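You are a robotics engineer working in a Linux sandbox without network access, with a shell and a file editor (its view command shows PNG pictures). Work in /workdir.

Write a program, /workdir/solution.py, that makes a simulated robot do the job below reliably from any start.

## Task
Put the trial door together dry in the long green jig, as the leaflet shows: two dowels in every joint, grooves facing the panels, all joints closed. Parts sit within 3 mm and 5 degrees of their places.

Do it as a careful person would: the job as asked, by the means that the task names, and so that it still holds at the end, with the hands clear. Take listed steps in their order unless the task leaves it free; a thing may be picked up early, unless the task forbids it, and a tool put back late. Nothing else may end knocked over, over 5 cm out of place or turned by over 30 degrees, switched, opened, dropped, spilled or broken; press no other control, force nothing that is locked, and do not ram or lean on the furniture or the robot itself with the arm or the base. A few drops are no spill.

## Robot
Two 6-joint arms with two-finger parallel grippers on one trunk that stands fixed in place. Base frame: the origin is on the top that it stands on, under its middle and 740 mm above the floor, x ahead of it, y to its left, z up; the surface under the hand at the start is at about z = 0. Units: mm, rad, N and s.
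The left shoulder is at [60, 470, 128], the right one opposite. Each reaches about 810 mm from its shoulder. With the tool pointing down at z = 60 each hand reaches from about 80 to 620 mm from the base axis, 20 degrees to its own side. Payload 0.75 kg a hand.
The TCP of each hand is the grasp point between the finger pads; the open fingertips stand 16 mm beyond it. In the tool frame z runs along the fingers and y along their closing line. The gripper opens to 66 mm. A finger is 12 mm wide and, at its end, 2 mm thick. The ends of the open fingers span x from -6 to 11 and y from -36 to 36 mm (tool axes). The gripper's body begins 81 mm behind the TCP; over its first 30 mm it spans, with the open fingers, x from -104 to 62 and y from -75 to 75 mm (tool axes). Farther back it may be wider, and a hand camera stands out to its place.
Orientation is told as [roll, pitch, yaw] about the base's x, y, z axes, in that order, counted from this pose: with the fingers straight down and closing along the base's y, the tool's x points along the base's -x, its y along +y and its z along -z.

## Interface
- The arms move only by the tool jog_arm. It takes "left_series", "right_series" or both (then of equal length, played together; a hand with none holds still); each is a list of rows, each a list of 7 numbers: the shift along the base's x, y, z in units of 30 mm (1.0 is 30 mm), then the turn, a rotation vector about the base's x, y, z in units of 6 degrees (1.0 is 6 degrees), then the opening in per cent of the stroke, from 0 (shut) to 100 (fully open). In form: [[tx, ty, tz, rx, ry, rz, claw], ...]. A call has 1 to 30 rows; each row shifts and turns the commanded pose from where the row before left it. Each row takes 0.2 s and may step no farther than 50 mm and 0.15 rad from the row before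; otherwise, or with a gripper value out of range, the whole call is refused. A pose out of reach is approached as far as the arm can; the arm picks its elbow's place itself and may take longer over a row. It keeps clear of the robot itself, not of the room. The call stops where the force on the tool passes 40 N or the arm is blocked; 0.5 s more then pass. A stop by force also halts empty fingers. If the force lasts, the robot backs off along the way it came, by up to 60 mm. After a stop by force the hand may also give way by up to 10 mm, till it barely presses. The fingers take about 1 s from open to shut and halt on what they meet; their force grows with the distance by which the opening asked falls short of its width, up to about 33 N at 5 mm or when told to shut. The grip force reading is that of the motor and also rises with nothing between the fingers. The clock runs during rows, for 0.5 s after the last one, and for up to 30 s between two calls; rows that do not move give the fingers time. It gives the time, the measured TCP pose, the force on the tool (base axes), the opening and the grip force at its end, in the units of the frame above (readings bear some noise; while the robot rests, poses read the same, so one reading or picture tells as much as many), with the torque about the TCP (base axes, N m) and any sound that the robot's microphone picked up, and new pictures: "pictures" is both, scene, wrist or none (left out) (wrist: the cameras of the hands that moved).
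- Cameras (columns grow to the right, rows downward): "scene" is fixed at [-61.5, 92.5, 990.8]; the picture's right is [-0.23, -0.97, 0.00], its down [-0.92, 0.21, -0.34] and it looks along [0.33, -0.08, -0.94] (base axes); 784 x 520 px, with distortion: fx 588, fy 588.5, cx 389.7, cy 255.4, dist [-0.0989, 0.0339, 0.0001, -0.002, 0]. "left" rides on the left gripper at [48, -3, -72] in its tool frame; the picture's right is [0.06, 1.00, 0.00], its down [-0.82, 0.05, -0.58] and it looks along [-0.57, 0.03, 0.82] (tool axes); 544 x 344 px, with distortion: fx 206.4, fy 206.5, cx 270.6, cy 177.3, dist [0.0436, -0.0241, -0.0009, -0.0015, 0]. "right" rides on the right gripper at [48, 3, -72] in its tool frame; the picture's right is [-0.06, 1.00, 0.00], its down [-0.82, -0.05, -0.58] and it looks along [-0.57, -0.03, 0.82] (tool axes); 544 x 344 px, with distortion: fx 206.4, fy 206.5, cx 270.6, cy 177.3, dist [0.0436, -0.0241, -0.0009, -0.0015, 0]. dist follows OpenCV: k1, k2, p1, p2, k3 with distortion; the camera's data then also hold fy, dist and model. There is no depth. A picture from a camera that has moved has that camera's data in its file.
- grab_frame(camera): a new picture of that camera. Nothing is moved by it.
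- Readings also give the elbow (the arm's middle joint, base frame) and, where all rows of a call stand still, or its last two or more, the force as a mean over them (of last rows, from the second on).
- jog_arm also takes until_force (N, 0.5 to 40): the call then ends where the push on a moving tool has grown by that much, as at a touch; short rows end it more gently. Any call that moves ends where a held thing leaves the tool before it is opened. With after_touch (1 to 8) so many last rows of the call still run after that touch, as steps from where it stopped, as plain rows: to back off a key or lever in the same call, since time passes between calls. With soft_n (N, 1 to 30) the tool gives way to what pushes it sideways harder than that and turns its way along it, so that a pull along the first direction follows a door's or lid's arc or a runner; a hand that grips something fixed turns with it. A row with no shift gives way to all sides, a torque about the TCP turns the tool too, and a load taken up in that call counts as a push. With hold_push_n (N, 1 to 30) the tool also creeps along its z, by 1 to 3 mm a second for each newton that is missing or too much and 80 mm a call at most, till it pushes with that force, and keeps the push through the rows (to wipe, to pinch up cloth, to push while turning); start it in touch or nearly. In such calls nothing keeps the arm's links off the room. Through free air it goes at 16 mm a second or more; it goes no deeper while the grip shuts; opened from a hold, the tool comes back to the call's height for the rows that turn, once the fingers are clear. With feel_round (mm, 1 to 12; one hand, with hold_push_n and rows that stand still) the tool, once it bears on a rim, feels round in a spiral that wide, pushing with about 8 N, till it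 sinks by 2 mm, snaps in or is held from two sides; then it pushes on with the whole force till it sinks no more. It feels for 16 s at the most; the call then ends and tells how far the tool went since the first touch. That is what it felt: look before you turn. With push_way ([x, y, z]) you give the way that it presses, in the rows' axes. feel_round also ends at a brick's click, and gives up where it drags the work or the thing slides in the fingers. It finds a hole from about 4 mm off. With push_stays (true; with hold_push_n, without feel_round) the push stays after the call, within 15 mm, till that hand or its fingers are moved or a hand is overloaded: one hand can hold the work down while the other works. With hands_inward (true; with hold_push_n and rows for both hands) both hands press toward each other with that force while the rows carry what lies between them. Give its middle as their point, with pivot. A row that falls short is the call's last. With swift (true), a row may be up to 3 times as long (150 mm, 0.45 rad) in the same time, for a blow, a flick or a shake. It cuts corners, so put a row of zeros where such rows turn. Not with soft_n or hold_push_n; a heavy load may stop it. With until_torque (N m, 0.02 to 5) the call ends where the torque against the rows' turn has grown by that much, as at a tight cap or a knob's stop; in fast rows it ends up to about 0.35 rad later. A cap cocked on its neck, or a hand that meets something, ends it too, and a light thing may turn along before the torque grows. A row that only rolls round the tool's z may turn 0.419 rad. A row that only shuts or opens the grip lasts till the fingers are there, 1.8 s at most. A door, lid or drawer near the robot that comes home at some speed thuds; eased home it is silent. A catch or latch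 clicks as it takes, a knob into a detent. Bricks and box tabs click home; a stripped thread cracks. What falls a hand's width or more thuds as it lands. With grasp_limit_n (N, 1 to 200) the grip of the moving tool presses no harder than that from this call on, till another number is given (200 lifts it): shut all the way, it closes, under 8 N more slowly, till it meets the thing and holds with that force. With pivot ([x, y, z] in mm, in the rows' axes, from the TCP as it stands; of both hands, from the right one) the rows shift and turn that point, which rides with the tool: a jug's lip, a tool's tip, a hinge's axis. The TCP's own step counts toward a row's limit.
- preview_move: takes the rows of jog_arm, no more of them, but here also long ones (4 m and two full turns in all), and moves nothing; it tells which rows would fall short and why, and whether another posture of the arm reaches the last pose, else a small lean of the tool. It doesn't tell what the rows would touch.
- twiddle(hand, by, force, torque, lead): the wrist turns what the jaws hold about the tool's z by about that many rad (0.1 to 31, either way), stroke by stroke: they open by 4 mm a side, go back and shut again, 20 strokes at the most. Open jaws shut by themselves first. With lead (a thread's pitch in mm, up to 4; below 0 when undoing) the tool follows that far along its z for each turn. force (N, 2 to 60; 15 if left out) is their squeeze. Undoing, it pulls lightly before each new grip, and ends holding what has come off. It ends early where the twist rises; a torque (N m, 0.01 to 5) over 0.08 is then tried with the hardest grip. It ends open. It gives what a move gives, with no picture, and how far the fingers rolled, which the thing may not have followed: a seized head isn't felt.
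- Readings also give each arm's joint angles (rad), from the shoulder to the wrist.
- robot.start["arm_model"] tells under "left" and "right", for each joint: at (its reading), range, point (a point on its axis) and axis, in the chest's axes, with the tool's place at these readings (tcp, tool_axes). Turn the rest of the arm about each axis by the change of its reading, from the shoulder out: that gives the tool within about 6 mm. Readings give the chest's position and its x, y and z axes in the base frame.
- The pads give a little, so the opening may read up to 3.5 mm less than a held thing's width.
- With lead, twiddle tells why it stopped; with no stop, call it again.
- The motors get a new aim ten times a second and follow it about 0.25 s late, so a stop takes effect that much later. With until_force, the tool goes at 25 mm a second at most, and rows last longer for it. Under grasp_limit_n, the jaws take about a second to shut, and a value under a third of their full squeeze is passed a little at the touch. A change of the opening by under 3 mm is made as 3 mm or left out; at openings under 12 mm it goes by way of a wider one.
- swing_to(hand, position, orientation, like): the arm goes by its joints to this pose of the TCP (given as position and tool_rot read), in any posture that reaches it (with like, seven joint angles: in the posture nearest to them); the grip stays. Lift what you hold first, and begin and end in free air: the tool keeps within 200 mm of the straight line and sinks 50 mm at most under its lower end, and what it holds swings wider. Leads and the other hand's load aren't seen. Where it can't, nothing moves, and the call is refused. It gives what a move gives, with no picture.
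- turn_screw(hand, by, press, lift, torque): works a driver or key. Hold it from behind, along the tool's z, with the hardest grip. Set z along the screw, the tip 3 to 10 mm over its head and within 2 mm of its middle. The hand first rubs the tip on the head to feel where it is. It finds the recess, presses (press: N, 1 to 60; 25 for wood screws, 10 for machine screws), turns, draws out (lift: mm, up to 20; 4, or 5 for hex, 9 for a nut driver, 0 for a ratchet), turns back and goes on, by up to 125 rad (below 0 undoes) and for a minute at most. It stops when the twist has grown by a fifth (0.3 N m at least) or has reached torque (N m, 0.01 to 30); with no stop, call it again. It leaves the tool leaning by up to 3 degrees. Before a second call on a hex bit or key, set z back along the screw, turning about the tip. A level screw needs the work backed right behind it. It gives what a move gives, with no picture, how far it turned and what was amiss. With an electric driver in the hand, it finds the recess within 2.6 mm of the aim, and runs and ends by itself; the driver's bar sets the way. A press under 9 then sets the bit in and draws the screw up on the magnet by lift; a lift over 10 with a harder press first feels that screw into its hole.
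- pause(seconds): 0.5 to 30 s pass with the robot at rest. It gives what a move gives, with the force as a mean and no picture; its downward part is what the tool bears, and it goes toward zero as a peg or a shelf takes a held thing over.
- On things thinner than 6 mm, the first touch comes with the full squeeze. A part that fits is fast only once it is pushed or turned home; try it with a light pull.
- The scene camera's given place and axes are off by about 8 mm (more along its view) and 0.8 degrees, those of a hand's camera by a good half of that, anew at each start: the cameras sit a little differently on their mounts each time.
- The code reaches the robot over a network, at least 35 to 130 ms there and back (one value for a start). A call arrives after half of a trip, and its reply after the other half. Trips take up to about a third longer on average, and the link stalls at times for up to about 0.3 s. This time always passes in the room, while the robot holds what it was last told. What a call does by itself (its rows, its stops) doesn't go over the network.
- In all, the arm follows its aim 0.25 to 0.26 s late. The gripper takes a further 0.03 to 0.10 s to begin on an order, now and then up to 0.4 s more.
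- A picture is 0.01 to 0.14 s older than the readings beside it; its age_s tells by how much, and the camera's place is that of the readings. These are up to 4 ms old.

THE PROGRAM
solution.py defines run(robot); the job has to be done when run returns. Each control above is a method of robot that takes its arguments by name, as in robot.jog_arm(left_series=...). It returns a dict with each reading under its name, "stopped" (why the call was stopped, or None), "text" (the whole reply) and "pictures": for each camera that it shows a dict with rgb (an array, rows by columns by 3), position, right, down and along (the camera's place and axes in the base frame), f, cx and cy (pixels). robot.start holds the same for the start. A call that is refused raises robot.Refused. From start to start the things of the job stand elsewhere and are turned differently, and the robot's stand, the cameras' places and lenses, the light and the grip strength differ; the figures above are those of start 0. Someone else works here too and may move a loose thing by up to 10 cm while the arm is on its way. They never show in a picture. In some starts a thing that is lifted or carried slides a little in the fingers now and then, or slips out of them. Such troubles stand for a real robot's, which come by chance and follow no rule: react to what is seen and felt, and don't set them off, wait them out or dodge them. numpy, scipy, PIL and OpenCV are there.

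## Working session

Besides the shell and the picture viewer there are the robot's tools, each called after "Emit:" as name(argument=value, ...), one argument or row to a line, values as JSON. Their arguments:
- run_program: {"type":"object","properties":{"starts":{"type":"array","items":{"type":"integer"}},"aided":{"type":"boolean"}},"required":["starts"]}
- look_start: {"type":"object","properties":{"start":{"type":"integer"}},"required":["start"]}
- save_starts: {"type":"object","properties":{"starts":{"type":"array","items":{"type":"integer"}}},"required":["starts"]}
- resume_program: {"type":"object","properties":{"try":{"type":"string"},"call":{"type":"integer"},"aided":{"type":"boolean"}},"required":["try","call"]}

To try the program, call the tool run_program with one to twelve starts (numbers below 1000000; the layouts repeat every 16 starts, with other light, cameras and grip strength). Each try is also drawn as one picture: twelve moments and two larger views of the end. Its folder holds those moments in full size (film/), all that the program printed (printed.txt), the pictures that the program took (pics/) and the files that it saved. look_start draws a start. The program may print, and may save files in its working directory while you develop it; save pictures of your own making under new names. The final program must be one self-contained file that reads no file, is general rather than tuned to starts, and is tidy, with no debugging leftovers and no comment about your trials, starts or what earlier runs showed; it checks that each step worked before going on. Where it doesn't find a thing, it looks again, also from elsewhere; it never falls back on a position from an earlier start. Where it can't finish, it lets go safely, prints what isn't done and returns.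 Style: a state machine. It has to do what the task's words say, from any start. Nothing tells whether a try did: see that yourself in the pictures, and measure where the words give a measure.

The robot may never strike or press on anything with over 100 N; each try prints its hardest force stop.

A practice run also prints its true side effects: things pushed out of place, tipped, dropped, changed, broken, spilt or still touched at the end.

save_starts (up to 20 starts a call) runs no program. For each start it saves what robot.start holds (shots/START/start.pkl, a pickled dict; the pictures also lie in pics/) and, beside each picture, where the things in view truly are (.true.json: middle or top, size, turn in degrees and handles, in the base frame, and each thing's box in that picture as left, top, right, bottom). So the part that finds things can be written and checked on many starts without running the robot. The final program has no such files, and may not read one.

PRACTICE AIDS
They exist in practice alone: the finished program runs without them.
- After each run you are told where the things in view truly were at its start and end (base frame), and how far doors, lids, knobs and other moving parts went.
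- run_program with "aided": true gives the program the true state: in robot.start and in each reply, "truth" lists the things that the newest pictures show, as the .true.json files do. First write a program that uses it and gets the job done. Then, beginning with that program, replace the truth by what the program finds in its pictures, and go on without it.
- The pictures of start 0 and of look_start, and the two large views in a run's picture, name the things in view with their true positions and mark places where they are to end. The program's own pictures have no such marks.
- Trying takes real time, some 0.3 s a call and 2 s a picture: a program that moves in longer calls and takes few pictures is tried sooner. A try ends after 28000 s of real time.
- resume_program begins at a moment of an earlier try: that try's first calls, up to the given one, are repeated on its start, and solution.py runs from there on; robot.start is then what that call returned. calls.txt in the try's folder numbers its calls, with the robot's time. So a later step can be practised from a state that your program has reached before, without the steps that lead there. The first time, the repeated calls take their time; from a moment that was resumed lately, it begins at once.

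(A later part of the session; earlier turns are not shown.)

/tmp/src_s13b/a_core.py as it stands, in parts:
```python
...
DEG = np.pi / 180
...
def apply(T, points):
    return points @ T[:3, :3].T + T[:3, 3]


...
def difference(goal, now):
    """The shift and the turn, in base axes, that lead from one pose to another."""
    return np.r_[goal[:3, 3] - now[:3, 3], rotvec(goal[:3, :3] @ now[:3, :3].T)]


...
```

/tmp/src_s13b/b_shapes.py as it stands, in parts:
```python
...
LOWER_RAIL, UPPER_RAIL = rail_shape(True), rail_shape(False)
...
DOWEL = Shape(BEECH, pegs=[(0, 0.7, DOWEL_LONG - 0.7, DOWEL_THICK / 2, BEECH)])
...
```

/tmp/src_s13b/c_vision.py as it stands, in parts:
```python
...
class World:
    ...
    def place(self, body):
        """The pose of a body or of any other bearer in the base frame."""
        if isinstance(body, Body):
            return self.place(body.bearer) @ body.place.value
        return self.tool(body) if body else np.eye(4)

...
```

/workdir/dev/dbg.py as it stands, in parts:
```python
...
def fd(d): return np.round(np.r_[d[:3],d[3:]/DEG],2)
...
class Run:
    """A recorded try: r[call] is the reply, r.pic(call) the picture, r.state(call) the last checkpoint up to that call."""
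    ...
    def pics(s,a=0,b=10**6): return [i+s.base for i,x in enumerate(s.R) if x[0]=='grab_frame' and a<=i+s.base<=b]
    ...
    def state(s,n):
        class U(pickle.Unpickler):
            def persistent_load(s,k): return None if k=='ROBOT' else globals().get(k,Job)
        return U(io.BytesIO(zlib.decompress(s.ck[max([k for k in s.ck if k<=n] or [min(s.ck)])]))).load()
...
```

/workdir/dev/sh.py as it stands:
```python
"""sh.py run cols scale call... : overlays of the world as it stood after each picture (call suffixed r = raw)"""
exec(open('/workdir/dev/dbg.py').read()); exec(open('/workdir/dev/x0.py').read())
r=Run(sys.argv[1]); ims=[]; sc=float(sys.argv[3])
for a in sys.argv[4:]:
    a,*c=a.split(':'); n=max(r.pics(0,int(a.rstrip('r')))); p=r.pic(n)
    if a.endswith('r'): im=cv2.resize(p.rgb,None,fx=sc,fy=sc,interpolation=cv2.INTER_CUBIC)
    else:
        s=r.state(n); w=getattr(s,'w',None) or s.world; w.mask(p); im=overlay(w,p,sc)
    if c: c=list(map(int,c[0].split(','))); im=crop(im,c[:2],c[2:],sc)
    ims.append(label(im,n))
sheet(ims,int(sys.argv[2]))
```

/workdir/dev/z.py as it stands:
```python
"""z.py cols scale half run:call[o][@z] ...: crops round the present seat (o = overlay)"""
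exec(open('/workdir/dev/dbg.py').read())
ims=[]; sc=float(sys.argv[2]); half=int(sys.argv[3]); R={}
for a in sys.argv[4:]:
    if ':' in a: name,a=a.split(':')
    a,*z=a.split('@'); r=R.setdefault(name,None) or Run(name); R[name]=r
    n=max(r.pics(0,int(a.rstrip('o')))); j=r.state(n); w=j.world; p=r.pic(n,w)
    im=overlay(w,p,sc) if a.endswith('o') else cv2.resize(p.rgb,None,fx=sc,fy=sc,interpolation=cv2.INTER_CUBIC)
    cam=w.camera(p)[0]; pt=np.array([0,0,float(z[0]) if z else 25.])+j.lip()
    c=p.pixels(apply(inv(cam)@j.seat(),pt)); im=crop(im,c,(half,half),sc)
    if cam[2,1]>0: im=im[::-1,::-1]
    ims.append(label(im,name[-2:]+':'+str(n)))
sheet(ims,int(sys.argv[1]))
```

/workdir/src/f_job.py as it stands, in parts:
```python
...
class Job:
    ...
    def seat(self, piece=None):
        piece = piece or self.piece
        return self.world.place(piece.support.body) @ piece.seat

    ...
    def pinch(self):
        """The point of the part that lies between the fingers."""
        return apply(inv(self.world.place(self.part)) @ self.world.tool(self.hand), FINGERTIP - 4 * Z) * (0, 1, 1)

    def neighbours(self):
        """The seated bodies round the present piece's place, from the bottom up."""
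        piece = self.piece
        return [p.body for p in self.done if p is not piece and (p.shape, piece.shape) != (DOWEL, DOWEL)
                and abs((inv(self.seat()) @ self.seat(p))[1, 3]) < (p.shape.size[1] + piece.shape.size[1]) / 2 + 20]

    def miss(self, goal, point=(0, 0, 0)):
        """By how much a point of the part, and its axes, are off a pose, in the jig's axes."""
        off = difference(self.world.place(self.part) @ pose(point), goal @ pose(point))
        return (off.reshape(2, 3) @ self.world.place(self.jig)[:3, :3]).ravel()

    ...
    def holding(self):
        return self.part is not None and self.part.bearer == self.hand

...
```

```bash
cd /workdir && for s in 32 33 34 35 36 37 39 40 44 47; do echo "== $s"; grep -h 'RESULT \(left\|right\|muntin\)' runs/041_start$s/log.txt | sed 's/  */ /g' | cut -c1-100; done
```

```text
== 32
[335] RESULT right stile [ 2.94 0.81 15.58 -0.38 0.8 -0.43] 0.87 2.8
[355] RESULT right stile [ 0.63 -0.68 0.37 0.21 0.2 0.16] 0.8 0.5
[410] RESULT right panel [ 0.28 0.18 1.65 -0.46 0.08 -0.13] 0.98 0.2
[454] RESULT muntin [-0.28 1.11 17.67 -0.37 -0.1 0.05] 0.84 -0.4
[471] RESULT muntin [-0.11 -0.24 0.52 0.08 -0.01 0.1 ] 0.86 -0.2
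[902] RESULT left panel [ 1.07 0.09 -0.36 -0.23 0.32 -0.16] 0.89 1.2
[944] RESULT left stile [ 0.88 1.36 14.55 -0.41 0.26 -0.45] 0.89 1.1
[962] RESULT left stile [-0.67 -0.19 0.45 0.08 -0.2 -0.3 ] 0.87 -0.4
== 33
[377] RESULT left stile [-0.44 0.92 15.13 -0.35 -0.18 0.02] 0.97 -0.2
[390] RESULT left stile [-0.18 -0.09 0.95 0.02 -0.06 0.15] 0.96 0.0
[446] RESULT left panel [ 0.84 2.63 -0.45 -0.34 0.21 -0.12] 0.87 1.1
[500] RESULT muntin [-0.08 0.7 15.66 -0.27 -0.08 0.08] 0.91 0.1
[514] RESULT muntin [ 0.39 -0.09 0.36 0.01 0.1 -0.06] 0.86 0.6
[555] RESULT right panel [-3.98 -3.7 -3.46 0.21 -1.18 -0.04] 0.75 -3.7
[628] RESULT right stile [ 0.21 0.99 14.66 -0.43 0.01 0.36] 0.83 0.2
[650] RESULT right stile [ 0.28 0.02 0.12 -0.02 0.09 0.34] 0.94 0.2
== 34
[375] RESULT right stile [ 1.9 1.97 13.7 -0.63 0.57 -0.54] 0.83 1.7
[398] RESULT right stile [ 0.06 -0.12 0.51 0.03 0.03 -0.04] 0.77 -0.2
[445] RESULT right panel [-1.42 3.44 2.4 -0.99 -0.4 -0.07] 0.76 -1.7
[512] RESULT right panel [ 2.26 2.05 0.58 -0.66 0.68 0.08] 0.78 1.9
[557] RESULT muntin [-0.24 1.84 14.41 -0.63 -0.13 0.11] 0.85 -0.2
[576] RESULT muntin [ 0.38 1.47 0.46 -0.44 0.16 0.06] 0.85 0.4
[664] RESULT left panel [-0.8 0.25 1.83 -0.8 -0.21 -0. ] 0.94 -1.0
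[712] RESULT left stile [-0.36 1.65 17.33 -0.54 -0.16 -0.04] 0.83 -0.2
[727] RESULT left stile [ 0.81 0.58 0.17 -0.18 0.27 0.12] 0.8 1.0
== 35
[381] RESULT right stile [-1.01 0.88 15.04 -0.31 -0.34 0.01] 0.83 -1.3
[402] RESULT right stile [ 0.27 0.09 0.67 -0.04 0.1 0.12] 0.84 -0.1
[453] RESULT right panel [ 0.05 -0.1 1. -0.46 -0. -0. ] 0.89 0.0
[586] RESULT muntin [-2.71 -0.8 15.81 0.24 -0.8 -0.11] 0.76 -2.5
[605] RESULT muntin [-6.44 -1.26 0.53 0.39 -2.07 0.03] 0.91 -6.3
[618] RESULT muntin [-4.18 -1.62 0.57 0.49 -1.32 0.4 ] 0.91 -4.0
[630] RESULT muntin [-2.93 -1.25 0.27 0.37 -0.93 0.6 ] 0.88 -2.8
[678] RESULT left panel [-6.12 -0.21 1.55 -0.49 -1.78 0.07] 0.92 -6.0
[731] RESULT left stile [-5.42 1.03 14.6 -0.32 -1.67 0.11] 0.75 -5.8
[749] RESULT left stile [ 0.32 -0.07 0.85 0.02 0.1 0.05] 0.73 -0.1
== 36
[342] RESULT right stile [ 0.34 1.64 14.6 -0.61 0.01 -0.12] 0.88 -0.1
[364] RESULT right stile [-0.61 -0.18 0.41 0.05 -0.19 0.18] 0.8 -1.0
[445] RESULT right panel [ 0.04 2.42 1.66 -1. 0.08 -0.02] 0.84 -0.3
[499] RESULT muntin [ 0.34 1.9 16.25 -0.62 0.06 0.02] 0.9 0.2
[515] RESULT muntin [ 0.58 0.17 0.02 -0.08 0.15 -0.27] 0.92 0.5
[644] RESULT left panel [-0.42 -1.22 2.16 -0.06 -0.12 -0.16] 0.93 -0.4
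[711] RESULT left stile [ 0.14 1.6 17.11 -0.5 0.03 -0.08] 0.91 0.1
[726] RESULT left stile [-0.13 0.12 0.42 -0.02 -0.03 -0.12] 0.91 -0.1
== 37
[349] RESULT left stile [-1.41 1.09 13.52 -0.36 -0.48 -0.01] 0.97 -1.0
[363] RESULT left stile [ 0.26 -0.23 0.51 0.09 0.09 0.01] 0.97 0.6
[402] RESULT left panel [ 0.34 1.75 -0.53 -0.26 0.11 -0.04] 0.81 0.5
[477] RESULT muntin [-0.59 1.42 15.35 -0.57 -0.28 0.27] 0.89 -0.4
[492] RESULT muntin [ 0.36 -0.76 0.51 0.22 0.1 0.42] 0.87 0.5
[537] RESULT right panel [-0.33 -0.39 1.85 0.45 -0.08 -0.09] 0.83 -0.3
[603] RESULT right stile [ 1.17 0.32 16.36 -0.07 0.38 -0.02] 0.82 0.4
[627] RESULT right stile [ 0.37 0.61 0.92 -0.18 0.1 0.1 ] 0.7 -0.3
== 39
[350] RESULT left stile [-1.46 0.77 14.79 -0.35 -0.56 0.13] 0.97 -1.2
[365] RESULT left stile [-0.55 -0.82 0.45 0.24 -0.19 0.3 ] 0.97 -0.2
[420] RESULT left panel [-0.4 -0.33 -0.06 0.03 -0.09 0.08] 0.87 -0.6
[472] RESULT muntin [-0.23 2.19 15.71 -0.77 -0.13 0.17] 0.92 -0.4
[486] RESULT muntin [ 0.55 0.3 0.89 -0.11 0.16 0.4 ] 0.9 0.4
[528] RESULT right panel [ 0.48 -0.74 1.14 0.33 0.23 0.01] 0.92 0.5
[577] RESULT right stile [ 0.17 1.23 15.95 -0.5 -0.04 0.16] 0.87 -0.3
[600] RESULT right stile [-0.89 0. 1.45 -0.01 -0.28 0.18] 0.86 -1.2
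== 40
[333] RESULT left stile [-0.85 0.98 16.31 -0.41 -0.34 0.1 ] 0.97 -0.6
[349] RESULT left stile [-0.21 -0.46 0.24 0.13 -0.06 0.55] 0.98 -0.0
[408] RESULT left panel [-0.03 0.67 0.86 0.07 -0.01 0.03] 0.92 0.1
[460] RESULT muntin [-0.9 0.44 15.82 -0.27 -0.4 0.05] 0.92 -0.8
[474] RESULT muntin [ 0.45 -0.42 0.44 0.09 0.09 0.1 ] 0.93 0.6
[513] RESULT right panel [ 0.4 0.83 0.83 -0.08 0.06 0.02] 0.79 0.2
[561] RESULT right stile [ 0.69 1.6 17.84 -0.6 0.11 0.04] 0.89 0.1
[585] RESULT right stile [-0.34 0.67 0.91 -0.21 -0.1 -0.15] 0.82 -1.0
== 44
[434] RESULT left stile [-4.8 1.8 13.32 -0.66 -1.65 -0.19] 0.89 -4.7
[449] RESULT left stile [-0.38 -1.41 -0.59 0.42 -0.13 0.11] 0.95 -0.2
[504] RESULT left panel [ 0.81 -2.44 1.11 1.21 0.15 -0.17] 0.94 0.8
== 47
[375] RESULT right stile [ 2.06 0.13 14.39 -0.1 0.56 -0.14] 0.85 2.0
[396] RESULT right stile [-0.23 -0.1 0.14 0.02 -0.05 -0.28] 0.83 -0.3
[437] RESULT right panel [-3.98 4.16 -2.05 -1.04 -1.37 -0.06] 0.78 -4.0
[493] RESULT muntin [ 0.37 0.86 14.3 -0.34 0.06 0.07] 0.92 0.4
[506] RESULT muntin [ 0.22 -0.19 0.17 0.03 0.05 0.05] 0.94 0.2
[583] RESULT left panel [-0.53 -0.25 1.96 -0.35 -0.12 0.15] 0.95 -0.6
```

```bash
cd /workdir && cat > dev/seen.py <<'EOF'
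"""seen.py run from to: the held part's pose against its seat after each look, with the pinch point's and the grip's roll"""
exec(open('/workdir/dev/dbg.py').read())
r=Run(sys.argv[1]); P=set(r.pics()); a,b=map(int,sys.argv[2:4])
for n in sorted(r.ck):
    if not a<=n<=b or n not in P: continue
    j=r.state(n); w=j.world
    if not j.holding(): continue
    g=difference(j.piece.grip@j.part.place.value,np.eye(4))
    nb=' '.join('%s%s'%(p.name[:7],np.r_[(w.place(p.body)-j.seat(p))[:3,3],apply(w.place(p.body)-j.seat(p),180*Z)[:2]].round(1)) for p in j.done if p.body in j.neighbours() and p.shape not in (DOWEL,LOWER_RAIL))
    print(n,j.state[:5],fd(j.miss(j.seat())),'pinch',j.miss(j.seat(),j.pinch())[:2].round(1),'slip %.1f'%(g[3]/DEG),nb)
EOF
python3 dev/seen.py 041_start44 515 835 | sed 's/  */ /g'; python3 dev/z.py 5 4 40 041_start44:520 581 600 671 701 728 807 826 833 838
```

```text
521 slide [ -2.02 -14.95 22.78 4.3 0.71 -0.18] pinch [ -0. -27.2] slip 0.2 left pa[-0.4 -1.6 0.1 0.8 -3.3]
524 slide [ 0.13 -8.66 27.28 4.01 0.36 -0.4 ] pinch [ 1.1 -20.1] slip 0.3 left pa[-0.5 -1.3 0.3 0.7 -3.3]
529 slide [-0.62 0.09 28.74 2.61 -0.06 -0.39] pinch [-0.8 -7.4] slip -0.3 left pa[-1. 0.3 0.6 0.1 -2.1]
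532 poise [-1.63 1.65 29.19 0.76 -0.05 -0.39] pinch [-1.8 -0.5] slip -0.5 left pa[-1.8 0.8 0.8 -0.8 -0.4]
542 poise [-0.66 2.08 27.07 1.05 -0.35 0.1 ] pinch [-1.7 -0.9] slip 0.9 left pa[-0.9 1.8 0.9 -0.6 -0.5]
552 poise [-0.36 2.14 27.26 0.99 -0.47 -0.26] pinch [-1.7 -0.7] slip 2.4 left pa[-0.8 1.8 0.9 -0.5 -0.6]
562 poise [ 0.43 1.85 27.45 0.87 -0.25 -0.04] pinch [-0.3 -0.6] slip 4.0 left pa[-0.5 1.9 1. 0.6 -0.6]
572 poise [-0.36 2.1 27.31 0.95 0.06 -0.57] pinch [-0.2 -0.6] slip 5.1 left pa[-0.5 1.8 1. 0.6 -0.8]
582 lower [ 0.99 1.85 27.11 0.89 -0.43 0.73] pinch [-0.3 -0.7] slip 6.4 left pa[-0.4 1.8 1. 0.4 -0.8]
589 poise [ 1.69 0.48 22.66 1.91 0.48 0.77] pinch [ 3.1 -5. ] slip 7.0 left pa[ 0.1 0.1 1.1 3. -1.5]
597 poise [ 0.64 0.88 24.24 0.09 -0.41 -0.61] pinch [-0.5 0.6] slip 7.2 left pa[-2.7 -2. 1.3 -0.2 0.9]
601 lower [-0.02 -0.09 24.21 0.17 -0.48 -0.21] pinch [-1.4 -0.6] slip 7.3 left pa[-3.4 -3.3 1.4 -1.3 0.1]
608 poise [-1.88 -1.53 23.35 0.23 -0.08 -0.59] pinch [-2.1 -2.2] slip 7.1 left pa[-3.3 -5.7 1.5 -1.8 -3.4]
618 poise [ 1.35 0.25 23.13 -0.27 -0.05 -0.5 ] pinch [1.2 1. ] slip 6.8 left pa[-2.6 -2.7 1.5 1.3 0.4]
628 poise [ 1.32 0.22 23.2 -0.33 -0.04 -0.5 ] pinch [1.2 1.2] slip 6.8 left pa[-2.5 -2.5 1.5 1.3 0.5]
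638 poise [ 1.27 0.26 23.2 -0.36 -0.03 -0.51] pinch [1.2 1.3] slip 6.8 left pa[-2.4 -2.3 1.5 1.3 0.6]
648 poise [ 1.24 0.29 23.28 -0.37 -0.02 -0.51] pinch [1.2 1.3] slip 6.7 left pa[-2.2 -2.1 1.6 1.3 0.6]
658 lower [ 1.21 0.26 23.28 -0.41 -0.02 -0.52] pinch [1.2 1.4] slip 6.7 left pa[-2.1 -2. 1.6 1.4 0.7]
665 poise [ 0.16 -0.31 23.1 0.46 0.48 -0.44] pinch [ 1.5 -1.6] slip 7.3 left pa[-2. -4.7 1.7 1.5 -2.5]
672 lower [ 0.79 -0. 22.55 -0.29 -0.34 -0.4 ] pinch [-0.2 0.8] slip 7.2 left pa[-1.9 -6.1 1.7 0.5 -4.6]
679 poise [ 0.12 -1.15 22.31 -0.09 0.19 -0.41] pinch [ 0.7 -0.9] slip 7.3 left pa[ 0.6 -3.5 1.7 1. -1.7]
689 poise [ 0.9 -0.53 22.9 -0.37 -0.15 -1.03] pinch [0.5 0.5] slip 6.9 left pa[ 0.7 -3.4 1.7 1.1 -1.6]
699 poise [-0.21 -0.04 21.68 -0.44 -0.16 -0.87] pinch [-0.6 1.2] slip 6.5 left pa[1. 0.6 1.7 0.2 0.8]
702 lower [ 0.87 -0.16 22.89 -0.81 -0.21 -0.85] pinch [0.3 2.1] slip 6.3 left pa[2.5 2.2 1.7 0.9 5.1]
709 poise [ 0.54 -1.07 23.27 -0.27 0.87 -0.81] pinch [ 3.1 -0.3] slip 6.4 left pa[2.1 2.3 1.7 2.6 7.4]
719 poise [ 0.32 -0.42 23.58 -0.76 0.08 -0.88] pinch [0.6 1.7] slip 5.8 left pa[1.9 2.5 1.7 0.4 7.4]
723 poise [ 0.19 -0.59 23.43 -0.85 0.2 0.1 ] pinch [0.7 1.8] slip 5.5 left pa[2.1 2.8 1.7 0.3 7.7]
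726 poise [ 0.56 -0.46 23.57 -0.79 -0.36 0.18] pinch [-0.5 1.8] slip 5.1 left pa[ 1.8 2.1 1.8 -1. 6.7]
729 lower [ 0.51 -0.35 23.38 -0.96 -0.45 -0.24] pinch [-0.8 2.4] slip 4.8 left pa[ 1.7 2.1 1.8 -1. 6.6]
736 poise [-0.78 -1.24 23.68 -0.36 0.13 -0.43] pinch [-0.4 -0.2] slip 5.3 left pa[ 1.7 0.8 1.8 -0.6 5.5]
739 poise [ 0.63 -0.87 23.93 -0.52 0.11 0.48] pinch [0.9 0.6] slip 4.8 left pa[1.9 0. 1.9 0.2 4.6]
749 poise [ 1.03 -1.4 25.94 -0.88 -0.47 -0.12] pinch [-0.3 1.1] slip 4.2 left pa[ 1.8 1.3 1.9 -3. 5.4]
752 poise [ 0.12 -1.47 25.03 -1.06 -0.4 -0.35] pinch [-1. 1.6] slip 3.8 left pa[ 1.5 1.2 1.9 -1.4 5.7]
756 poise [ 0.54 -1.23 24.39 -1.17 -0.45 0.63] pinch [-0.8 2.1] slip 3.2 left pa[ 1.4 1.4 1.9 -1.5 6. ]
763 back_ [ 0.16 -2.28 25.29 -1.45 -0.23 0.31] pinch [-0.5 1.8] slip 2.4 left pa[ 3.3 0.7 1.9 -1.1 7.5]
768 slide [ -0.87 -16.78 24.82 3.44 0.26 0.11] pinch [ -0.1 -26.6] slip 2.0 left pa[3.4 0.3 2. 1.2 6.2]
774 slide [ 0.37 -9.09 26.9 3.31 -0.13 -0.3 ] pinch [ -0. -18.5] slip 1.9 left pa[ 2.4 -0.9 2. -0. 3.3]
778 slide [ 0.63 0.14 30.88 2.16 -0.45 -0.34] pinch [-0.7 -6. ] slip 1.0 left pa[ 1.7 -0.2 1.9 1.4 6.1]
781 poise [-2.17 0.82 31.21 -0.08 0.03 -0.01] pinch [-2.1 1. ] slip -0.0 left pa[ 1.4 1.5 1.8 -1.5 6.1]
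789 poise [-0.46 0.94 24.62 0.17 0.23 -0.52] pinch [0.2 0.4] slip -0.0 left pa[2.4 1.6 1.8 1.3 5.4]
796 poise [ 0.22 1.41 26.62 -0.19 -0.22 -0.08] pinch [-0.4 1.9] slip 0.2 left pa[2.7 1.8 1.8 0. 5.4]
802 poise [ 0.89 -0.69 24.34 0.04 -0.14 0.09] pinch [ 0.5 -0.8] slip 0.0 left pa[1.6 2.1 1.8 1. 2.9]
808 lower [-0.07 0.23 26.59 -0.75 -0.42 -0.68] pinch [-1.2 2.4] slip 0.0 left pa[ 0.7 3.2 1.8 -0.2 4.9]
815 poise [-0.03 -1.94 23.77 0.1 0.29 -0.77] pinch [ 0.8 -2.2] slip -0.2 left pa[ 0.6 2.7 1.8 -0.6 4.4]
819 poise [-0.29 -1.4 22.86 -0.97 -0.07 -0.71] pinch [-0.4 1.4] slip -0.8 left pa[0.1 1.8 1.8 0.4 4.1]
823 poise [ 0.42 -1.45 25.21 -1.01 -0.87 0.98] pinch [-2.1 1.4] slip -1.3 left pa[-0.1 1.3 1.8 -1.6 3.7]
827 lower [ 0.49 -0.03 23.39 -0.9 -0.69 0.64] pinch [-1.5 2.5] slip -1.5 left pa[-0.1 1.5 1.8 -0.9 4.4]
834 back_ [ 0.46 -1.39 27.02 -0.96 -0.36 0.34] pinch [-0.6 1.3] slip -2.0 left pa[0.1 2.1 1.8 0.1 4.4]
```

View /workdir/pics/a.png

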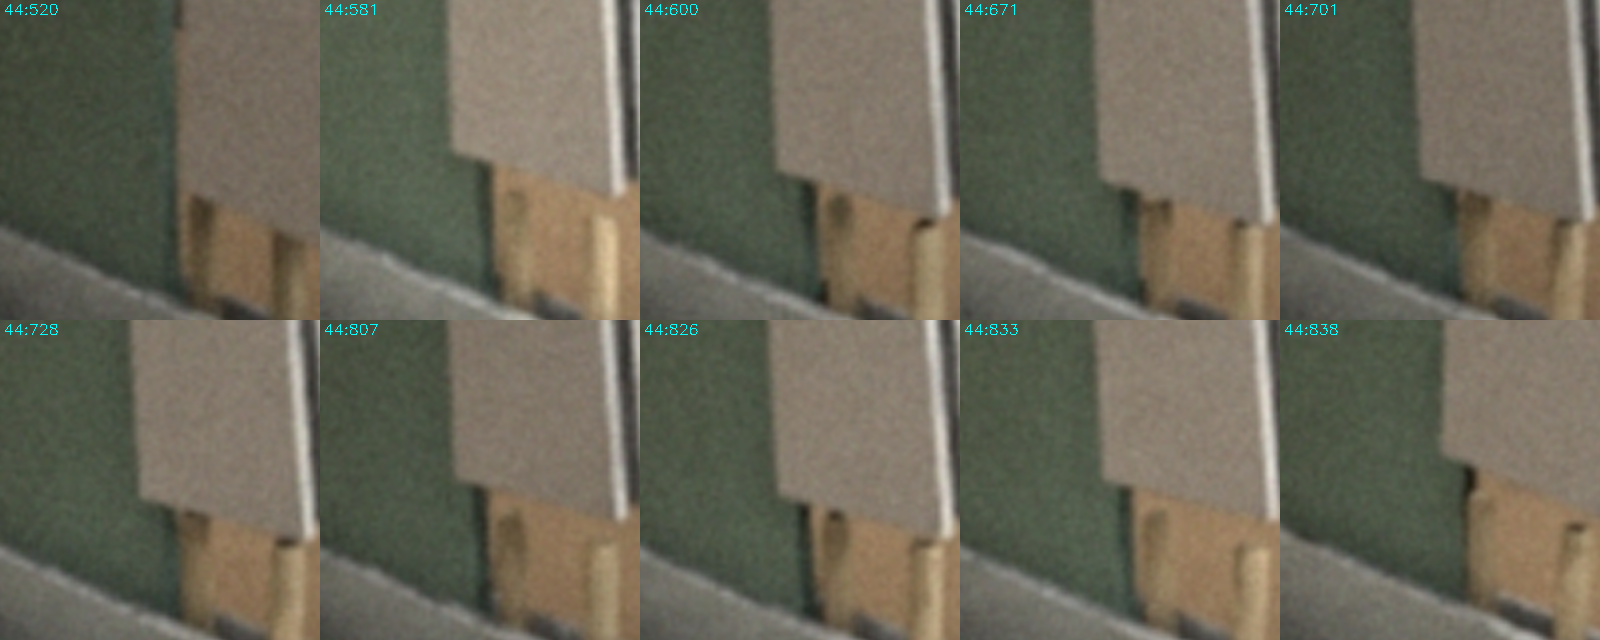

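```bash
cd /workdir && dev/lq 041_start47 506 720 | grep -v wider | cut -c1-120 | head -70; python3 dev/seen.py 041_start47 585 640 | sed 's/  */ /g'
```

```text
[506] RESULT muntin [ 0.22 -0.19 0.17 0.03 0.05 0.05] 0.94 0.2
[512] ## hoist left panel t=1218
[515] held 55 [-1.16 -0.69 -1.24 -0.24 0.35 0.06]
[522] held [-1.65 0.17 -1.54 -0.16 0.48 0.26]
[525] align [-0.17 -1.23 -0.05 -0.64 0.38 0.13]
[528] slid blind [-0.48 -2.62 3.64 -3.16 -0.05 0.07] [ 1.54 3.94 -1.6 ]
[530] slid [ 0.33 2.11 2.04 -1.69 -0.17 0.21] [-0.13 6.54] [ 1.54 3.94 -1.6 ]
[530] TROUBLE slide the panel does not find the groove
[530] ## back_off left panel t=1264
[535] held [-1.91 -3.83 -1.89 -1.57 0.55 0.54]
[539] align [ 0.48 -3.22 0.54 -1.29 0.09 -0.31]
[542] align [ 0.15 -2.97 0.52 -1.05 -0.11 -0.29]
[548] align [ 1.08 -0.83 0.29 -0.4 0.05 0.11]
[551] slid blind [-1.46 -1.17 4.29 -2.83 -0.18 0.06] [ 6.53 11.33 4.48]
[553] slid [-0.05 1.92 3.29 -1.57 -0.42 0.12] [-1.16 6.03] [ 6.53 11.33 4.48]
[556] slid [-1.01 1.85 2.77 0.47 -0.24 0.04] [-1.63 0.63] [5. 9.88 2.12]
[566] align [-0.4 -2.03 0.65 -1.51 0.31 -0.04]
[569] align [ 0.59 -2.14 0.86 -1.43 -0.28 0.05]
[572] align [ 0.55 -1.97 1.39 -1.08 -0.03 -0.09]
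[573] lower [ 0.9 1.92 7.09 -0.57 0.12 -0.23] [-0.09 -1.04 4.87]
[574] lower () [ 0.09 3.26 3.24 -0.72 0.44 -0.31] [-3.8 -5.52 4.56]
[575] lower (1.2, 1.2, 0.0) [ 0.34 5.46 2.36 -0.67 0.42 -0.19] [-0.59 -1.04 5.71]
[576] pushed [-1.58 0.84 2.4 0.38 -0.19 0.09] [-2.18 -0.35] [0.63 2.57 0.21]
[579] seen [-1.16 -1.29 2.2 -0.34 -0.22 0.06]
[583] RESULT left panel [-0.53 -0.25 1.96 -0.35 -0.12 0.15] 0.95 -0.6
[592] ## hoist left stile t=1384
[595] held 55 [ 0.14 -1.12 -0.05 -0.47 -0.09 0. ]
[602] held [-0.21 -0.25 0.24 -0.17 0.02 0.07]
[605] align [ 0.74 -1.34 -0.13 -0.13 -0.22 -0.11]
[607] slid blind [ 2.51 -0.14 1.81 -3.13 -0.22 0.23] [-5.1 8.85 -4.02]
[609] slid [ 2.36 2.6 1.26 -2.2 -0.19 0.27] [1.84 8.36] [-5.1 8.85 -4.02]
[609] TROUBLE slide the panel does not find the groove
[609] ## back_off left stile t=1426
[614] held [-0.42 5.91 0.54 1.96 0.1 0.06]
[618] align [-1.07 -0.73 0.63 -0.26 -0. -0.35]
[620] slid blind [ 3.35 -1.96 2.55 -3.24 -0.27 0.47] [-2.52 5.42 -0.59]
[622] slid [ 2.83 2.57 1.67 -1.69 -0.24 0.41] [2.2 6.99] [-2.52 5.42 -0.59]
[622] TROUBLE slide the panel does not find the groove
[622] ## back_off left stile t=1451
[627] held [-0.64 11.62 0.55 3.95 0.18 0.02]
[631] align [-0.36 -0.84 1.77 -0.35 -0.18 0.11]
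[634] slid blind [ 1.93 -3.7 1.35 -3.33 -0.07 0.27] [-4.89 6.56 -4.34]
[636] slid [ 1.61 3.35 0.28 -1.06 0.08 0.36] [1.8 6.12] [-4.89 6.56 -4.34]
[636] TROUBLE slide the panel does not find the groove
[636] ## back_off left stile t=1478
[641] held [-0.39 5.33 0.42 1.84 0.1 0.04]
[645] align [-0.9 0.85 -0.71 -0.17 0.26 -0.21]
[648] slid blind [ 1.89 -1.45 2.53 -3.26 -0.29 0.23] [-5.19 8.93 -4.76]
[650] slid [ 1.71 5.66 1.36 -0.81 -0.22 0.21] [1.13 7.78] [-5.19 8.93 -4.76]
[650] TROUBLE slide the panel does not find the groove
[650] ## back_off left stile t=1504
[655] held [-0.77 6.79 0.03 2.21 0.23 0.02]
[658] align [-0.25 -0.58 0.64 -0.55 -0.16 0.07]
[661] slid blind [ 1.25 -3.55 2.61 -3.49 -0.01 0.09] [-4.43 7.16 -3.58]
[663] slid [ 0.95 6.53 1.01 -0.08 0.08 0.15] [1.15 6.74] [-4.43 7.16 -3.58]
[663] TROUBLE slide the panel does not find the groove
[663] ## back_off left stile t=1529
[668] held [-0.45 -3.59 0.48 -1.19 0.11 0.04]
[671] align [ 0.6 -1.12 0.69 -0.41 -0.07 -0.28]
[673] slid blind [ 2.2 -2.1 3.62 -3.36 -0.12 0.26] [-4.67 7.3 -2.79]
[675] slid [ 1.95 4.88 2.42 -0.94 -0.05 0.32] [1.8 7.34] [-4.67 7.3 -2.79]
[675] TROUBLE slide the panel does not find the groove
[675] ## back_off left stile t=1553
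[680] held [-0.56 -2.34 0.64 -0.79 0.15 0.07]
[684] align [-0.42 -1.08 0.97 -0.61 -0.03 0.07]
[687] slid blind [ 2.11 -2.19 2.99 -3.32 -0.24 0.08] [-4.91 8.74 -3.71]
[689] slid [ 2.05 5.8 1.97 -0.78 -0.18 0.18] [1.59 7.82] [-4.91 8.74 -3.71]
[689] TROUBLE slide the panel does not find the groove
[689] ## back_off left stile t=1580
[690] ## give_up left stile t=1584
595 carry [-53.42 183.43 6.6 0.03 -0.2 0.05] pinch [-54. 183.4] slip -0.5 left pa[0. 0. 0. 0. 0.]
602 slide [-0.97 18.7 28.25 -3.38 -0.14 -0.1 ] pinch [-1.4 28.3] slip -0.2 left pa[ 0.1 -1. 1.5 -0.6 -0.6]
605 slide [ 0.78 7.62 27.54 -3.63 -0.22 -0.11] pinch [ 0.2 18. ] slip -0.2 left pa[ 0.1 -1.1 1.7 -0.5 -0.5]
609 back_ [ 2.26 2.59 27.46 -2.2 -0.19 0.27] pinch [1.7 8.9] slip -1.2 left pa[ 0.9 -1.6 1.9 0.3 3.3]
614 slide [-2.04 6.97 25.55 -6.58 0.33 -0.19] pinch [-1.1 25.7] slip 2.0 left pa[ 0.7 5.2 1.7 -2.3 11.9]
618 slide [-0.95 8.22 28.25 -3.76 0.01 -0.35] pinch [-0.9 19. ] slip 1.8 left pa[ 1.3 5.1 1.6 -1.5 12.4]
622 back_ [ 2.69 2.56 28.05 -1.69 -0.24 0.41] pinch [2. 7.4] slip 0.2 left pa[3.2 2.7 1.8 0.8 5.6]
627 slide [-2.01 6.91 27.74 -7.09 0.34 -0.2 ] pinch [-1. 27.1] slip 3.9 left pa[ 0.8 6.8 1.7 -2.9 8.3]
631 slide [-0.39 8.12 29.36 -3.85 -0.18 0.1 ] pinch [-0.9 19.1] slip 3.9 left pa[ 0.9 6.6 1.7 -1.8 8. ]
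636 back_ [ 1.47 3.35 26.9 -1.06 0.08 0.36] pinch [1.7 6.4] slip 1.6 left pa[2.4 3. 1.7 0.9 6.6]
```

```bash
cd /workdir && python3 dev/sh.py 041_start47 3 1.0 604r 608r 613r 621r 626r 679r
```

```text
(no output)
```

View /workdir/pics/a.png

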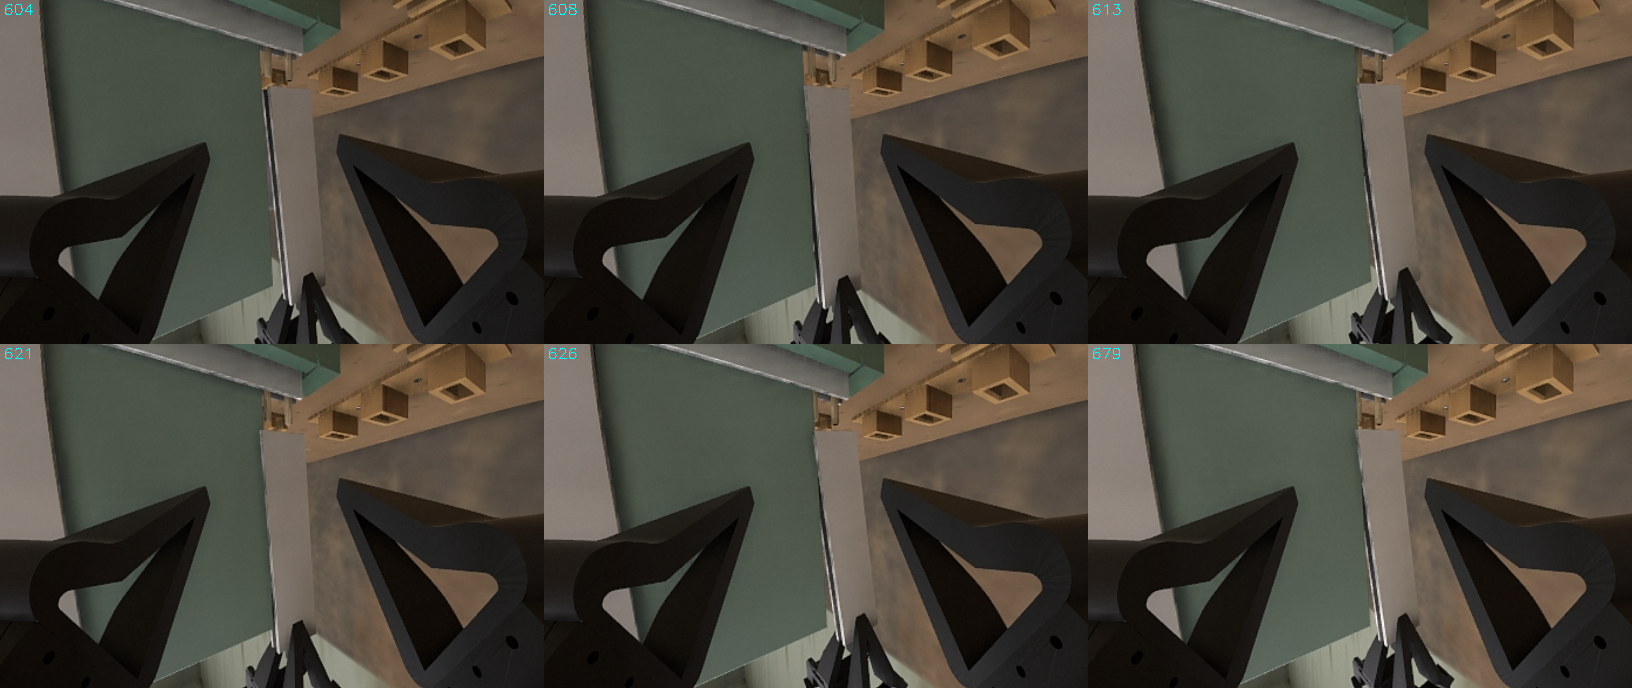

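```bash
cd /workdir && python3 dev/z.py 4 5 40 041_start47:604o 608o 613o 621o 604 608 613 662
```

```text
(no output)
```

View /workdir/pics/a.png

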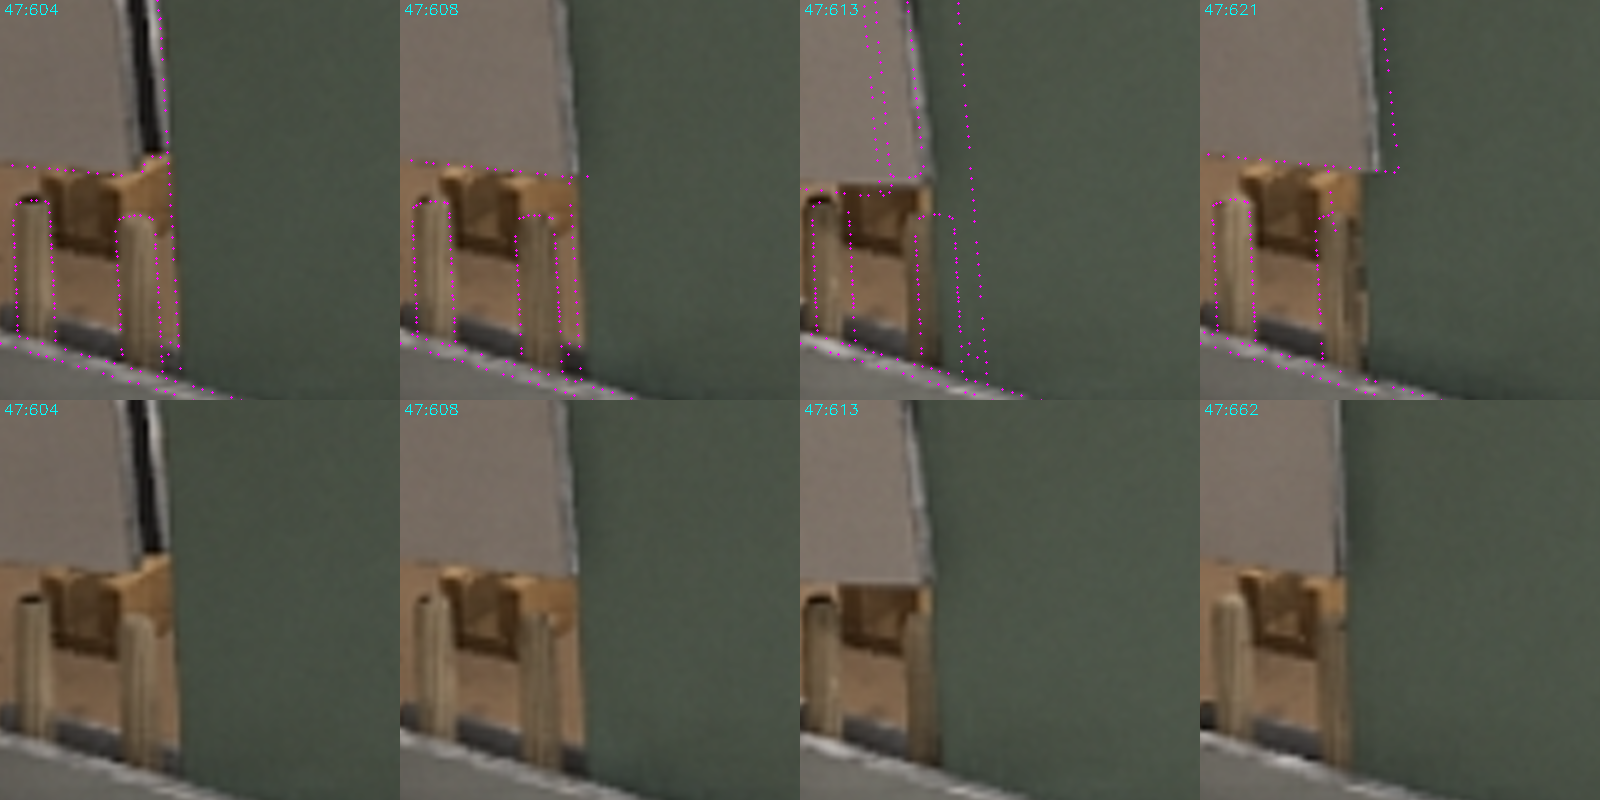

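```bash
cd /workdir && for s in 32 33 34 35 36 37 39 40 44; do echo "== $s"; sed 's/  */ /g' runs/041_start$s/log.txt | awk '/CHECKPOINT hoist/{n=$4" "$5} /slid blind/{b=$0; sub(/.*blind/,"",b); sub(/\].*/,"]",b); k=1; next} /slid \[/{s=$0; sub(/\] \[[^]]*\]$/,"]",s); if(k==1){printf "\n%s B%s %s",n,b,s;k=2}else{sub(/.*slid/,"",s); printf " 2:%s",s}} END{print ""}' | grep -v '^$' | cut -c1-220; done
```

```text
== 32
right panel B [-1.69 -1.68 3.68 -3.03 0.17 0.28] [380] slid [-1.66 1.76 2.73 -1.9 0.14 0.35] [-1.31 6.74] 2: [-1.32 -2.26 3.59 -0.44 -0.08 0.02] [-1.53 -1.1 ]
muntin t=1004 B [ 1.41 -4.43 1.68 -3.41 -0.09 0.26] [436] slid [ 1.22 -1.3 1.24 -2.27 -0.09 0.22] [0.97 4.63] 2: [ 0.74 -1.76 -3.73 -0.15 0.19 0.03] [ 1.23 -1.37]
left panel B [ 0.16 -1.16 3.79 -3.07 -0.16 -0.15] [497] slid [-0.52 2.73 2.77 -1.78 -0.15 -0.06] [-0.92 7.39]
left panel B [-1.27 -3.64 3.75 -3.17 -0.12 0.16] [538] slid [-1.67 -0.07 2.98 -2.13 -0.12 0.24] [-2. 5.5] 2: [-2.02 0.24 3.08 0.23 0.14 0.04] [-1.65 -0.37]
left panel B [-0.14 -5.09 2.06 -3.58 0.09 -0.12] [661] slid [-0.06 -2.05 1.06 -2.58 0.06 -0.12] [0.1 4.71] 2: [-1.58 -2.08 -1.48 -0.51 0.2 -0.05] [-1.05 -0.75]
left panel B [-0.15 -4.42 2.84 -3.27 -0. -0.18] [780] slid [-0.49 -2.26 2.01 -2.71 0.02 -0.16] [-0.41 4.83] 2: [-0.9 -2.39 -0.33 -0.55 0.18 -0.33] [-0.42 -0.96]
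left panel B [ 0.19 -5.45 3.5 -3.57 0.09 0. ] [883] slid [ 0.57 0.22 1.4 -1.65 0.07 -0.05] [0.76 4.53] 2: [-1.4 -2.21 -1.08 -0.43 0.15 0.12] [-1. -1.09]
left stile B [-0.01 -4. 0.43 -3.43 0.07 -0.13] [925] slid [ 0.44 -3.07 0.51 -3.22 0.09 0.16] [0.67 5.37] 2: [ 0.67 -3.6 -1.1 -1.28 -0.03 -0.21] [ 0.59 -0.24]
== 33
left panel B [ 0.01 3.38 2.46 3.45 -0.04 -0.08] [430] slid [ 1.12 -0.18 1.02 2.22 -0.1 -0.16] [ 0.86 -5.98] 2: [ 1.27 1.92 -3.35 0.21 0.01 -0.1 ] [1.28 1.36]
muntin t=1077 B [-0.94 2.73 2.17 3.3 0.01 0.06] [472] slid [-0. -1. 2.11 2.06 -0.1 0.05] [-0.27 -6.39] 2: [-0.81 1.87 0.49 0.42 -0.08 -0.11] [-1.02 0.78]
right panel B [ 3.05 3. 0.77 3.45 -0.29 -0.14] [537] slid [ 2.21 -0.36 -1.05 2.36 -0.25 -0.08] [ 1.56 -6.53] 2: [ 1.33 -1.29 -2.78 -0.36 0.01 0.1 ] [ 1.35 -0.34]
right stile B [-0.95 3.84 3.3 3.26 0.11 0.18] [585] slid [ 1.24 -4.15 2.48 0.57 -0.09 0.06] [ 1.01 -5.64]
right stile B [-2.25 4.61 2.76 3.39 0.31 0.04] [607] slid [-1.65 -1.94 1.02 1.48 0.23 -0.09] [-1.04 -5.81] 2: [-1.69 -1.73 0.51 -1.07 0.25 -0.1 ] [-1.05 1.06]
== 34
right panel B [ 0.23 -1.71 1.44 -3.24 -0.21 -0.03] [428] slid [-0.01 1.28 -0.24 -1.99 -0.13 0.01] [-0.35 6.48] 2: [-1.68 -1.58 0.43 -0.79 0.04 0.37] [-1.58 0.49]
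muntin t=1152 B [ 0.79 -2.22 1.06 -3.15 0.12 0.26] [538] slid [ 0.47 0.11 0.94 -2.22 0.12 0.21] [0.78 5.92] 2: [ 0.85 -2.04 -1.79 -0.6 0.04 0.08] [ 0.94 -0.47]
left panel B [-0.43 -1.77 0.81 -3.18 -0.04 0.11] [601] slid [ 0.65 2.01 -1.39 -1.83 -0.2 0.15] [0.13 6.8 ]
left panel B [-3.13 -2.22 1.82 -3.22 0.1 0.16] [617] slid [-2.02 1.91 -0.03 -1.9 -0. 0.18] [-2.02 6.88] 2: [-1.83 1.36 -0.88 0.56 0.01 0.1 ] [-1.81 -0.11]
left stile B [ 2.75 -0.46 1.5 -3.07 -0.23 0.12] [690] slid [ 2.25 1.7 0.66 -2.27 -0.13 0.23] [1.91 7.64] 2: [ 0.82 -2.17 0.37 -0.87 0.44 -0.01] [1.99 0.12]
== 35
right panel B [-0.56 -4.17 2.42 -3.22 -0.17 0.09] [425] slid [-0.07 0.24 1.02 -1.73 -0.21 0.09] [-0.62 4.76] 2: [-3.19 -2.54 0.96 -0.13 0.14 0.09] [-2.83 -2.2 ]
muntin t=1073 B [-0.32 -2.62 1.25 -3.23 0.25 -0.09] [478] slid [-0.19 -0.54 0.68 -2.41 0.2 -0.1 ] [0.34 5.76] 2: [-0.67 0.58 -4.71 0.65 0.25 -0.03] [-0.03 -1.12]
muntin t=1073 B [-1.18 -3.82 -0.11 -3.04 0.11 -0.09] [550] slid [-0.71 -4.27 0.17 -3.22 0.05 -0.03] [-0.57 4.15] 2: [ 0.34 -5.61 -1.96 -1.43 0.02 -0.06] [ 0.4 -1.86]
left panel B [-0.8 -2.79 1.43 -3.25 0.11 0.25] [655] slid [-0.27 -0.14 0.38 -2.41 0.06 0.28] [-0.11 6.15] 2: [-1.34 -1.4 -1.15 -0.22 0.09 -0.03] [-1.12 -0.81]
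left stile B [ 1.22 -3.2 2.62 -3.3 -0.16 0.1 ] [701] slid [ 1.01 0.11 3.18 -2.88 -0.09 0.03] [0.79 7.64] 2: [ 0.45 -1.39 0.53 -0.55 0.04 -0.15] [0.55 0.05]
== 36
right panel B [-1.87 -3.48 2.75 -3.36 -0.03 0.24] [388] slid [-1.79 -0.37 1.28 -2.33 0.01 0.32] [-1.77 5.74] 2: [-2.02 -2.73 0.43 -0.77 0.06 0.12] [-1.87 -0.72]
muntin t=1084 B [ 1.88 -2.86 1.91 -3.35 -0.09 0.46] [470] slid [ 1.58 -0.81 1.65 -2.62 -0.13 0.37] [1.21 6.05] 2: [ 2.26 -1.5 -0.92 -0.27 -0.05 0.22] [ 2.12 -0.8 ]
left panel B [ 0.08 -2.8 4.4 -2.99 -0.14 -0.2 ] [539] slid [ 0.53 1.82 2.36 -1.8 -0.17 -0.11] [0.1 6.51] 2: [-0.71 2.28 1.64 0.47 -0.04 0.01] [-0.81 1.05]
left panel B [ 0.55 -2.64 4.49 -3.27 -0.14 -0.11] [556] slid [ 0.77 2.27 2.77 -1.88 -0.16 -0.09] [0.36 7.2 ]
left panel B [-2.3 -3.89 3.97 -3.09 0.04 0.07] [570] slid [-0.73 2.63 1.95 -1.08 -0.25 -0.04] [-1.38 5.47]
left panel B [-0.09 -2.98 3.57 -3.24 -0.21 0.07] [583] slid [ 0.03 2.45 1.75 -1.6 -0.26 0.12] [-0.66 6.63]
left panel B [-0.35 -2.42 3.09 -3.13 -0.08 0.23] [597] slid [-0.07 2.81 1.07 -1.54 -0.1 0.2 ] [-0.34 6.83]
left panel B [-1.03 -3.11 3.58 -3.24 -0.17 0.33] [611] slid [-0.41 2. 1.79 -1.68 -0.26 0.28] [-1.11 6.4 ] 2: [-0.81 1.9 1.54 0.64 -0.23 -0.1 ] [-1.42 0.22]
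left stile B [ 1.59 -2.85 2.11 -3.14 -0.02 0.21] [671] slid [ 1.08 1.16 1.31 -1.84 0.06 0.19] [1.24 5.99] 2: [ 2.59 0.35 0.1 0.36 -0.23 0.08] [ 2. -0.59]
== 37
left panel B [ 1.11 4.45 2.35 3.47 -0.16 -0.16] [386] slid [ 0.99 -0.43 0.21 1.66 -0.2 -0.05] [ 0.46 -4.77] 2: [ -0.89 0.75 -10.3 -0.39 0.37 0.16] [0.07 1.78]
muntin t=1046 B [ 0.61 1.92 1.95 3.27 -0.19 -0.28] [451] slid [ 0.68 0.88 1.93 2.85 -0.19 -0.31] [ 0.15 -6.57] 2: [-1.25 2.28 0.52 0.75 0.02 0.19] [-1.19 0.32]
right panel B [ 0.87 2.73 0.91 3.24 -0.11 0.15] [520] slid [ 0.59 -0.12 0.2 2.38 -0.04 0.19] [ 0.5 -6.34] 2: [ 0.19 2.23 -11.81 0.01 0.43 -0.01] [1.31 2.22]
right stile B [-1.74 2.92 3.53 3.16 -0. -0.21] [569] slid [-0.86 -0.52 3.1 2. -0.05 -0.27] [-1. -5.74] 2: [-0.85 1.03 3.1 0.03 -0.02 -0.14] [-0.91 0.97]
== 39
left panel B [ 1.8 3.21 4.4 3.5 -0.26 -0.22] [390] slid [ 1.15 -0.06 1.78 2.64 -0.08 -0.26] [ 0.93 -6.97] 2: [-0.79 3.42 -5.41 0.83 0.07 0.25] [-0.59 1.24]
muntin t=1049 B [-0.95 2.3 2.13 3.21 0.17 -0.32] [444] slid [-0.93 0.23 2.27 2.62 0.18 -0.36] [-0.5 -6.62] 2: [-2.05 1.24 1.35 0.26 0.03 -0.16] [-1.97 0.55]
right panel B [-0.46 2.24 0.74 3.03 0.09 -0.06] [512] slid [-0.87 0.17 0.86 2.74 0.12 0.04] [-0.55 -7. ] 2: [-0.1 1.97 -3.37 0.62 0.15 -0.05] [0.3 0.34]
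right stile B [-1.31 2. 2.09 3.16 0.06 -0.05] [554] slid [-1.84 -0.7 1.85 2.03 0.1 -0.13] [-1.58 -6.01] 2: [-0.71 1.71 0.12 0.47 0.07 -0.02] [-0.51 0.48]
== 40
left panel B [ 0.9 1.84 4.45 3.32 -0.14 -0.22] [373] slid [ 1.63 -2.1 2.58 2.29 -0.1 -0.29] [ 1.37 -8.1 ]
left panel B [ 0.39 4.6 2.83 3.61 0.07 -0.13] [386] slid [ 0.35 -0.29 -0.93 1.73 0.02 0.01] [ 0.41 -4.81] 2: [ 0.35 1.51 -1.02 0.13 0.21 -0.17] [0.9 1.18]
muntin t=971 B [-1.24 1.33 1.76 3.19 -0. -0.28] [433] slid [-0.88 -0.73 1.93 2.48 -0.07 -0.38] [-1.09 -7.21] 2: [-1.22 0.57 1.64 0.2 -0.01 -0.04] [-1.25 0.03]
right panel B [ 0. 3.17 -0.13 3.05 0.18 -0.04] [497] slid [ 0.13 0.8 -0.4 2.41 0.19 -0.06] [ 0.63 -5.51] 2: [-0.37 1.73 -4.47 0.43 0.26 -0.02] [0.31 0.6 ]
right stile B [-0.5 2.74 2.08 3.15 -0. -0.05] [542] slid [ 0.43 1.22 2.16 2.61 -0.02 -0.01] [ 0.39 -5.61] 2: [-1.06 2.02 1.57 -0.09 -0.05 -0.24] [-1.18 2.25]
== 44
left panel B [ 0.71 2.62 -0.08 3.21 0.16 -0.38] [473] slid [ 0.34 -0.19 -1.29 2.69 0.13 -0.36] [ 0.67 -7.23] 2: [-0.59 2.2 -6.25 0.42 0.13 0.08] [-0.25 1.1 ]
muntin t=1119 B [-0.61 1.38 2.53 3.22 -0.04 -0.35] [529] slid [-0.48 0.07 2.7 2.61 -0.06 -0.39] [-0.65 -6.76] 2: [-1.48 1.65 2.47 0.76 -0.05 -0.39] [-1.63 -0.33]
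muntin t=1119 B [ 0.26 3.04 4.28 3.16 -0.32 -0.23] [778] slid [ 0.76 0.13 4.67 2.16 -0.45 -0.34] [-0.45 -5.53] 2: [-2.16 0.82 4.18 -0.08 0.03 -0.01] [-2.08 1.02]
muntin t=1119 B [-2.56 3.3 3.79 3.06 -0.02 0.09] [912] slid [-2.44 -2.05 3.78 1.11 -0.11 -0.02] [-2.72 -4.97]
```

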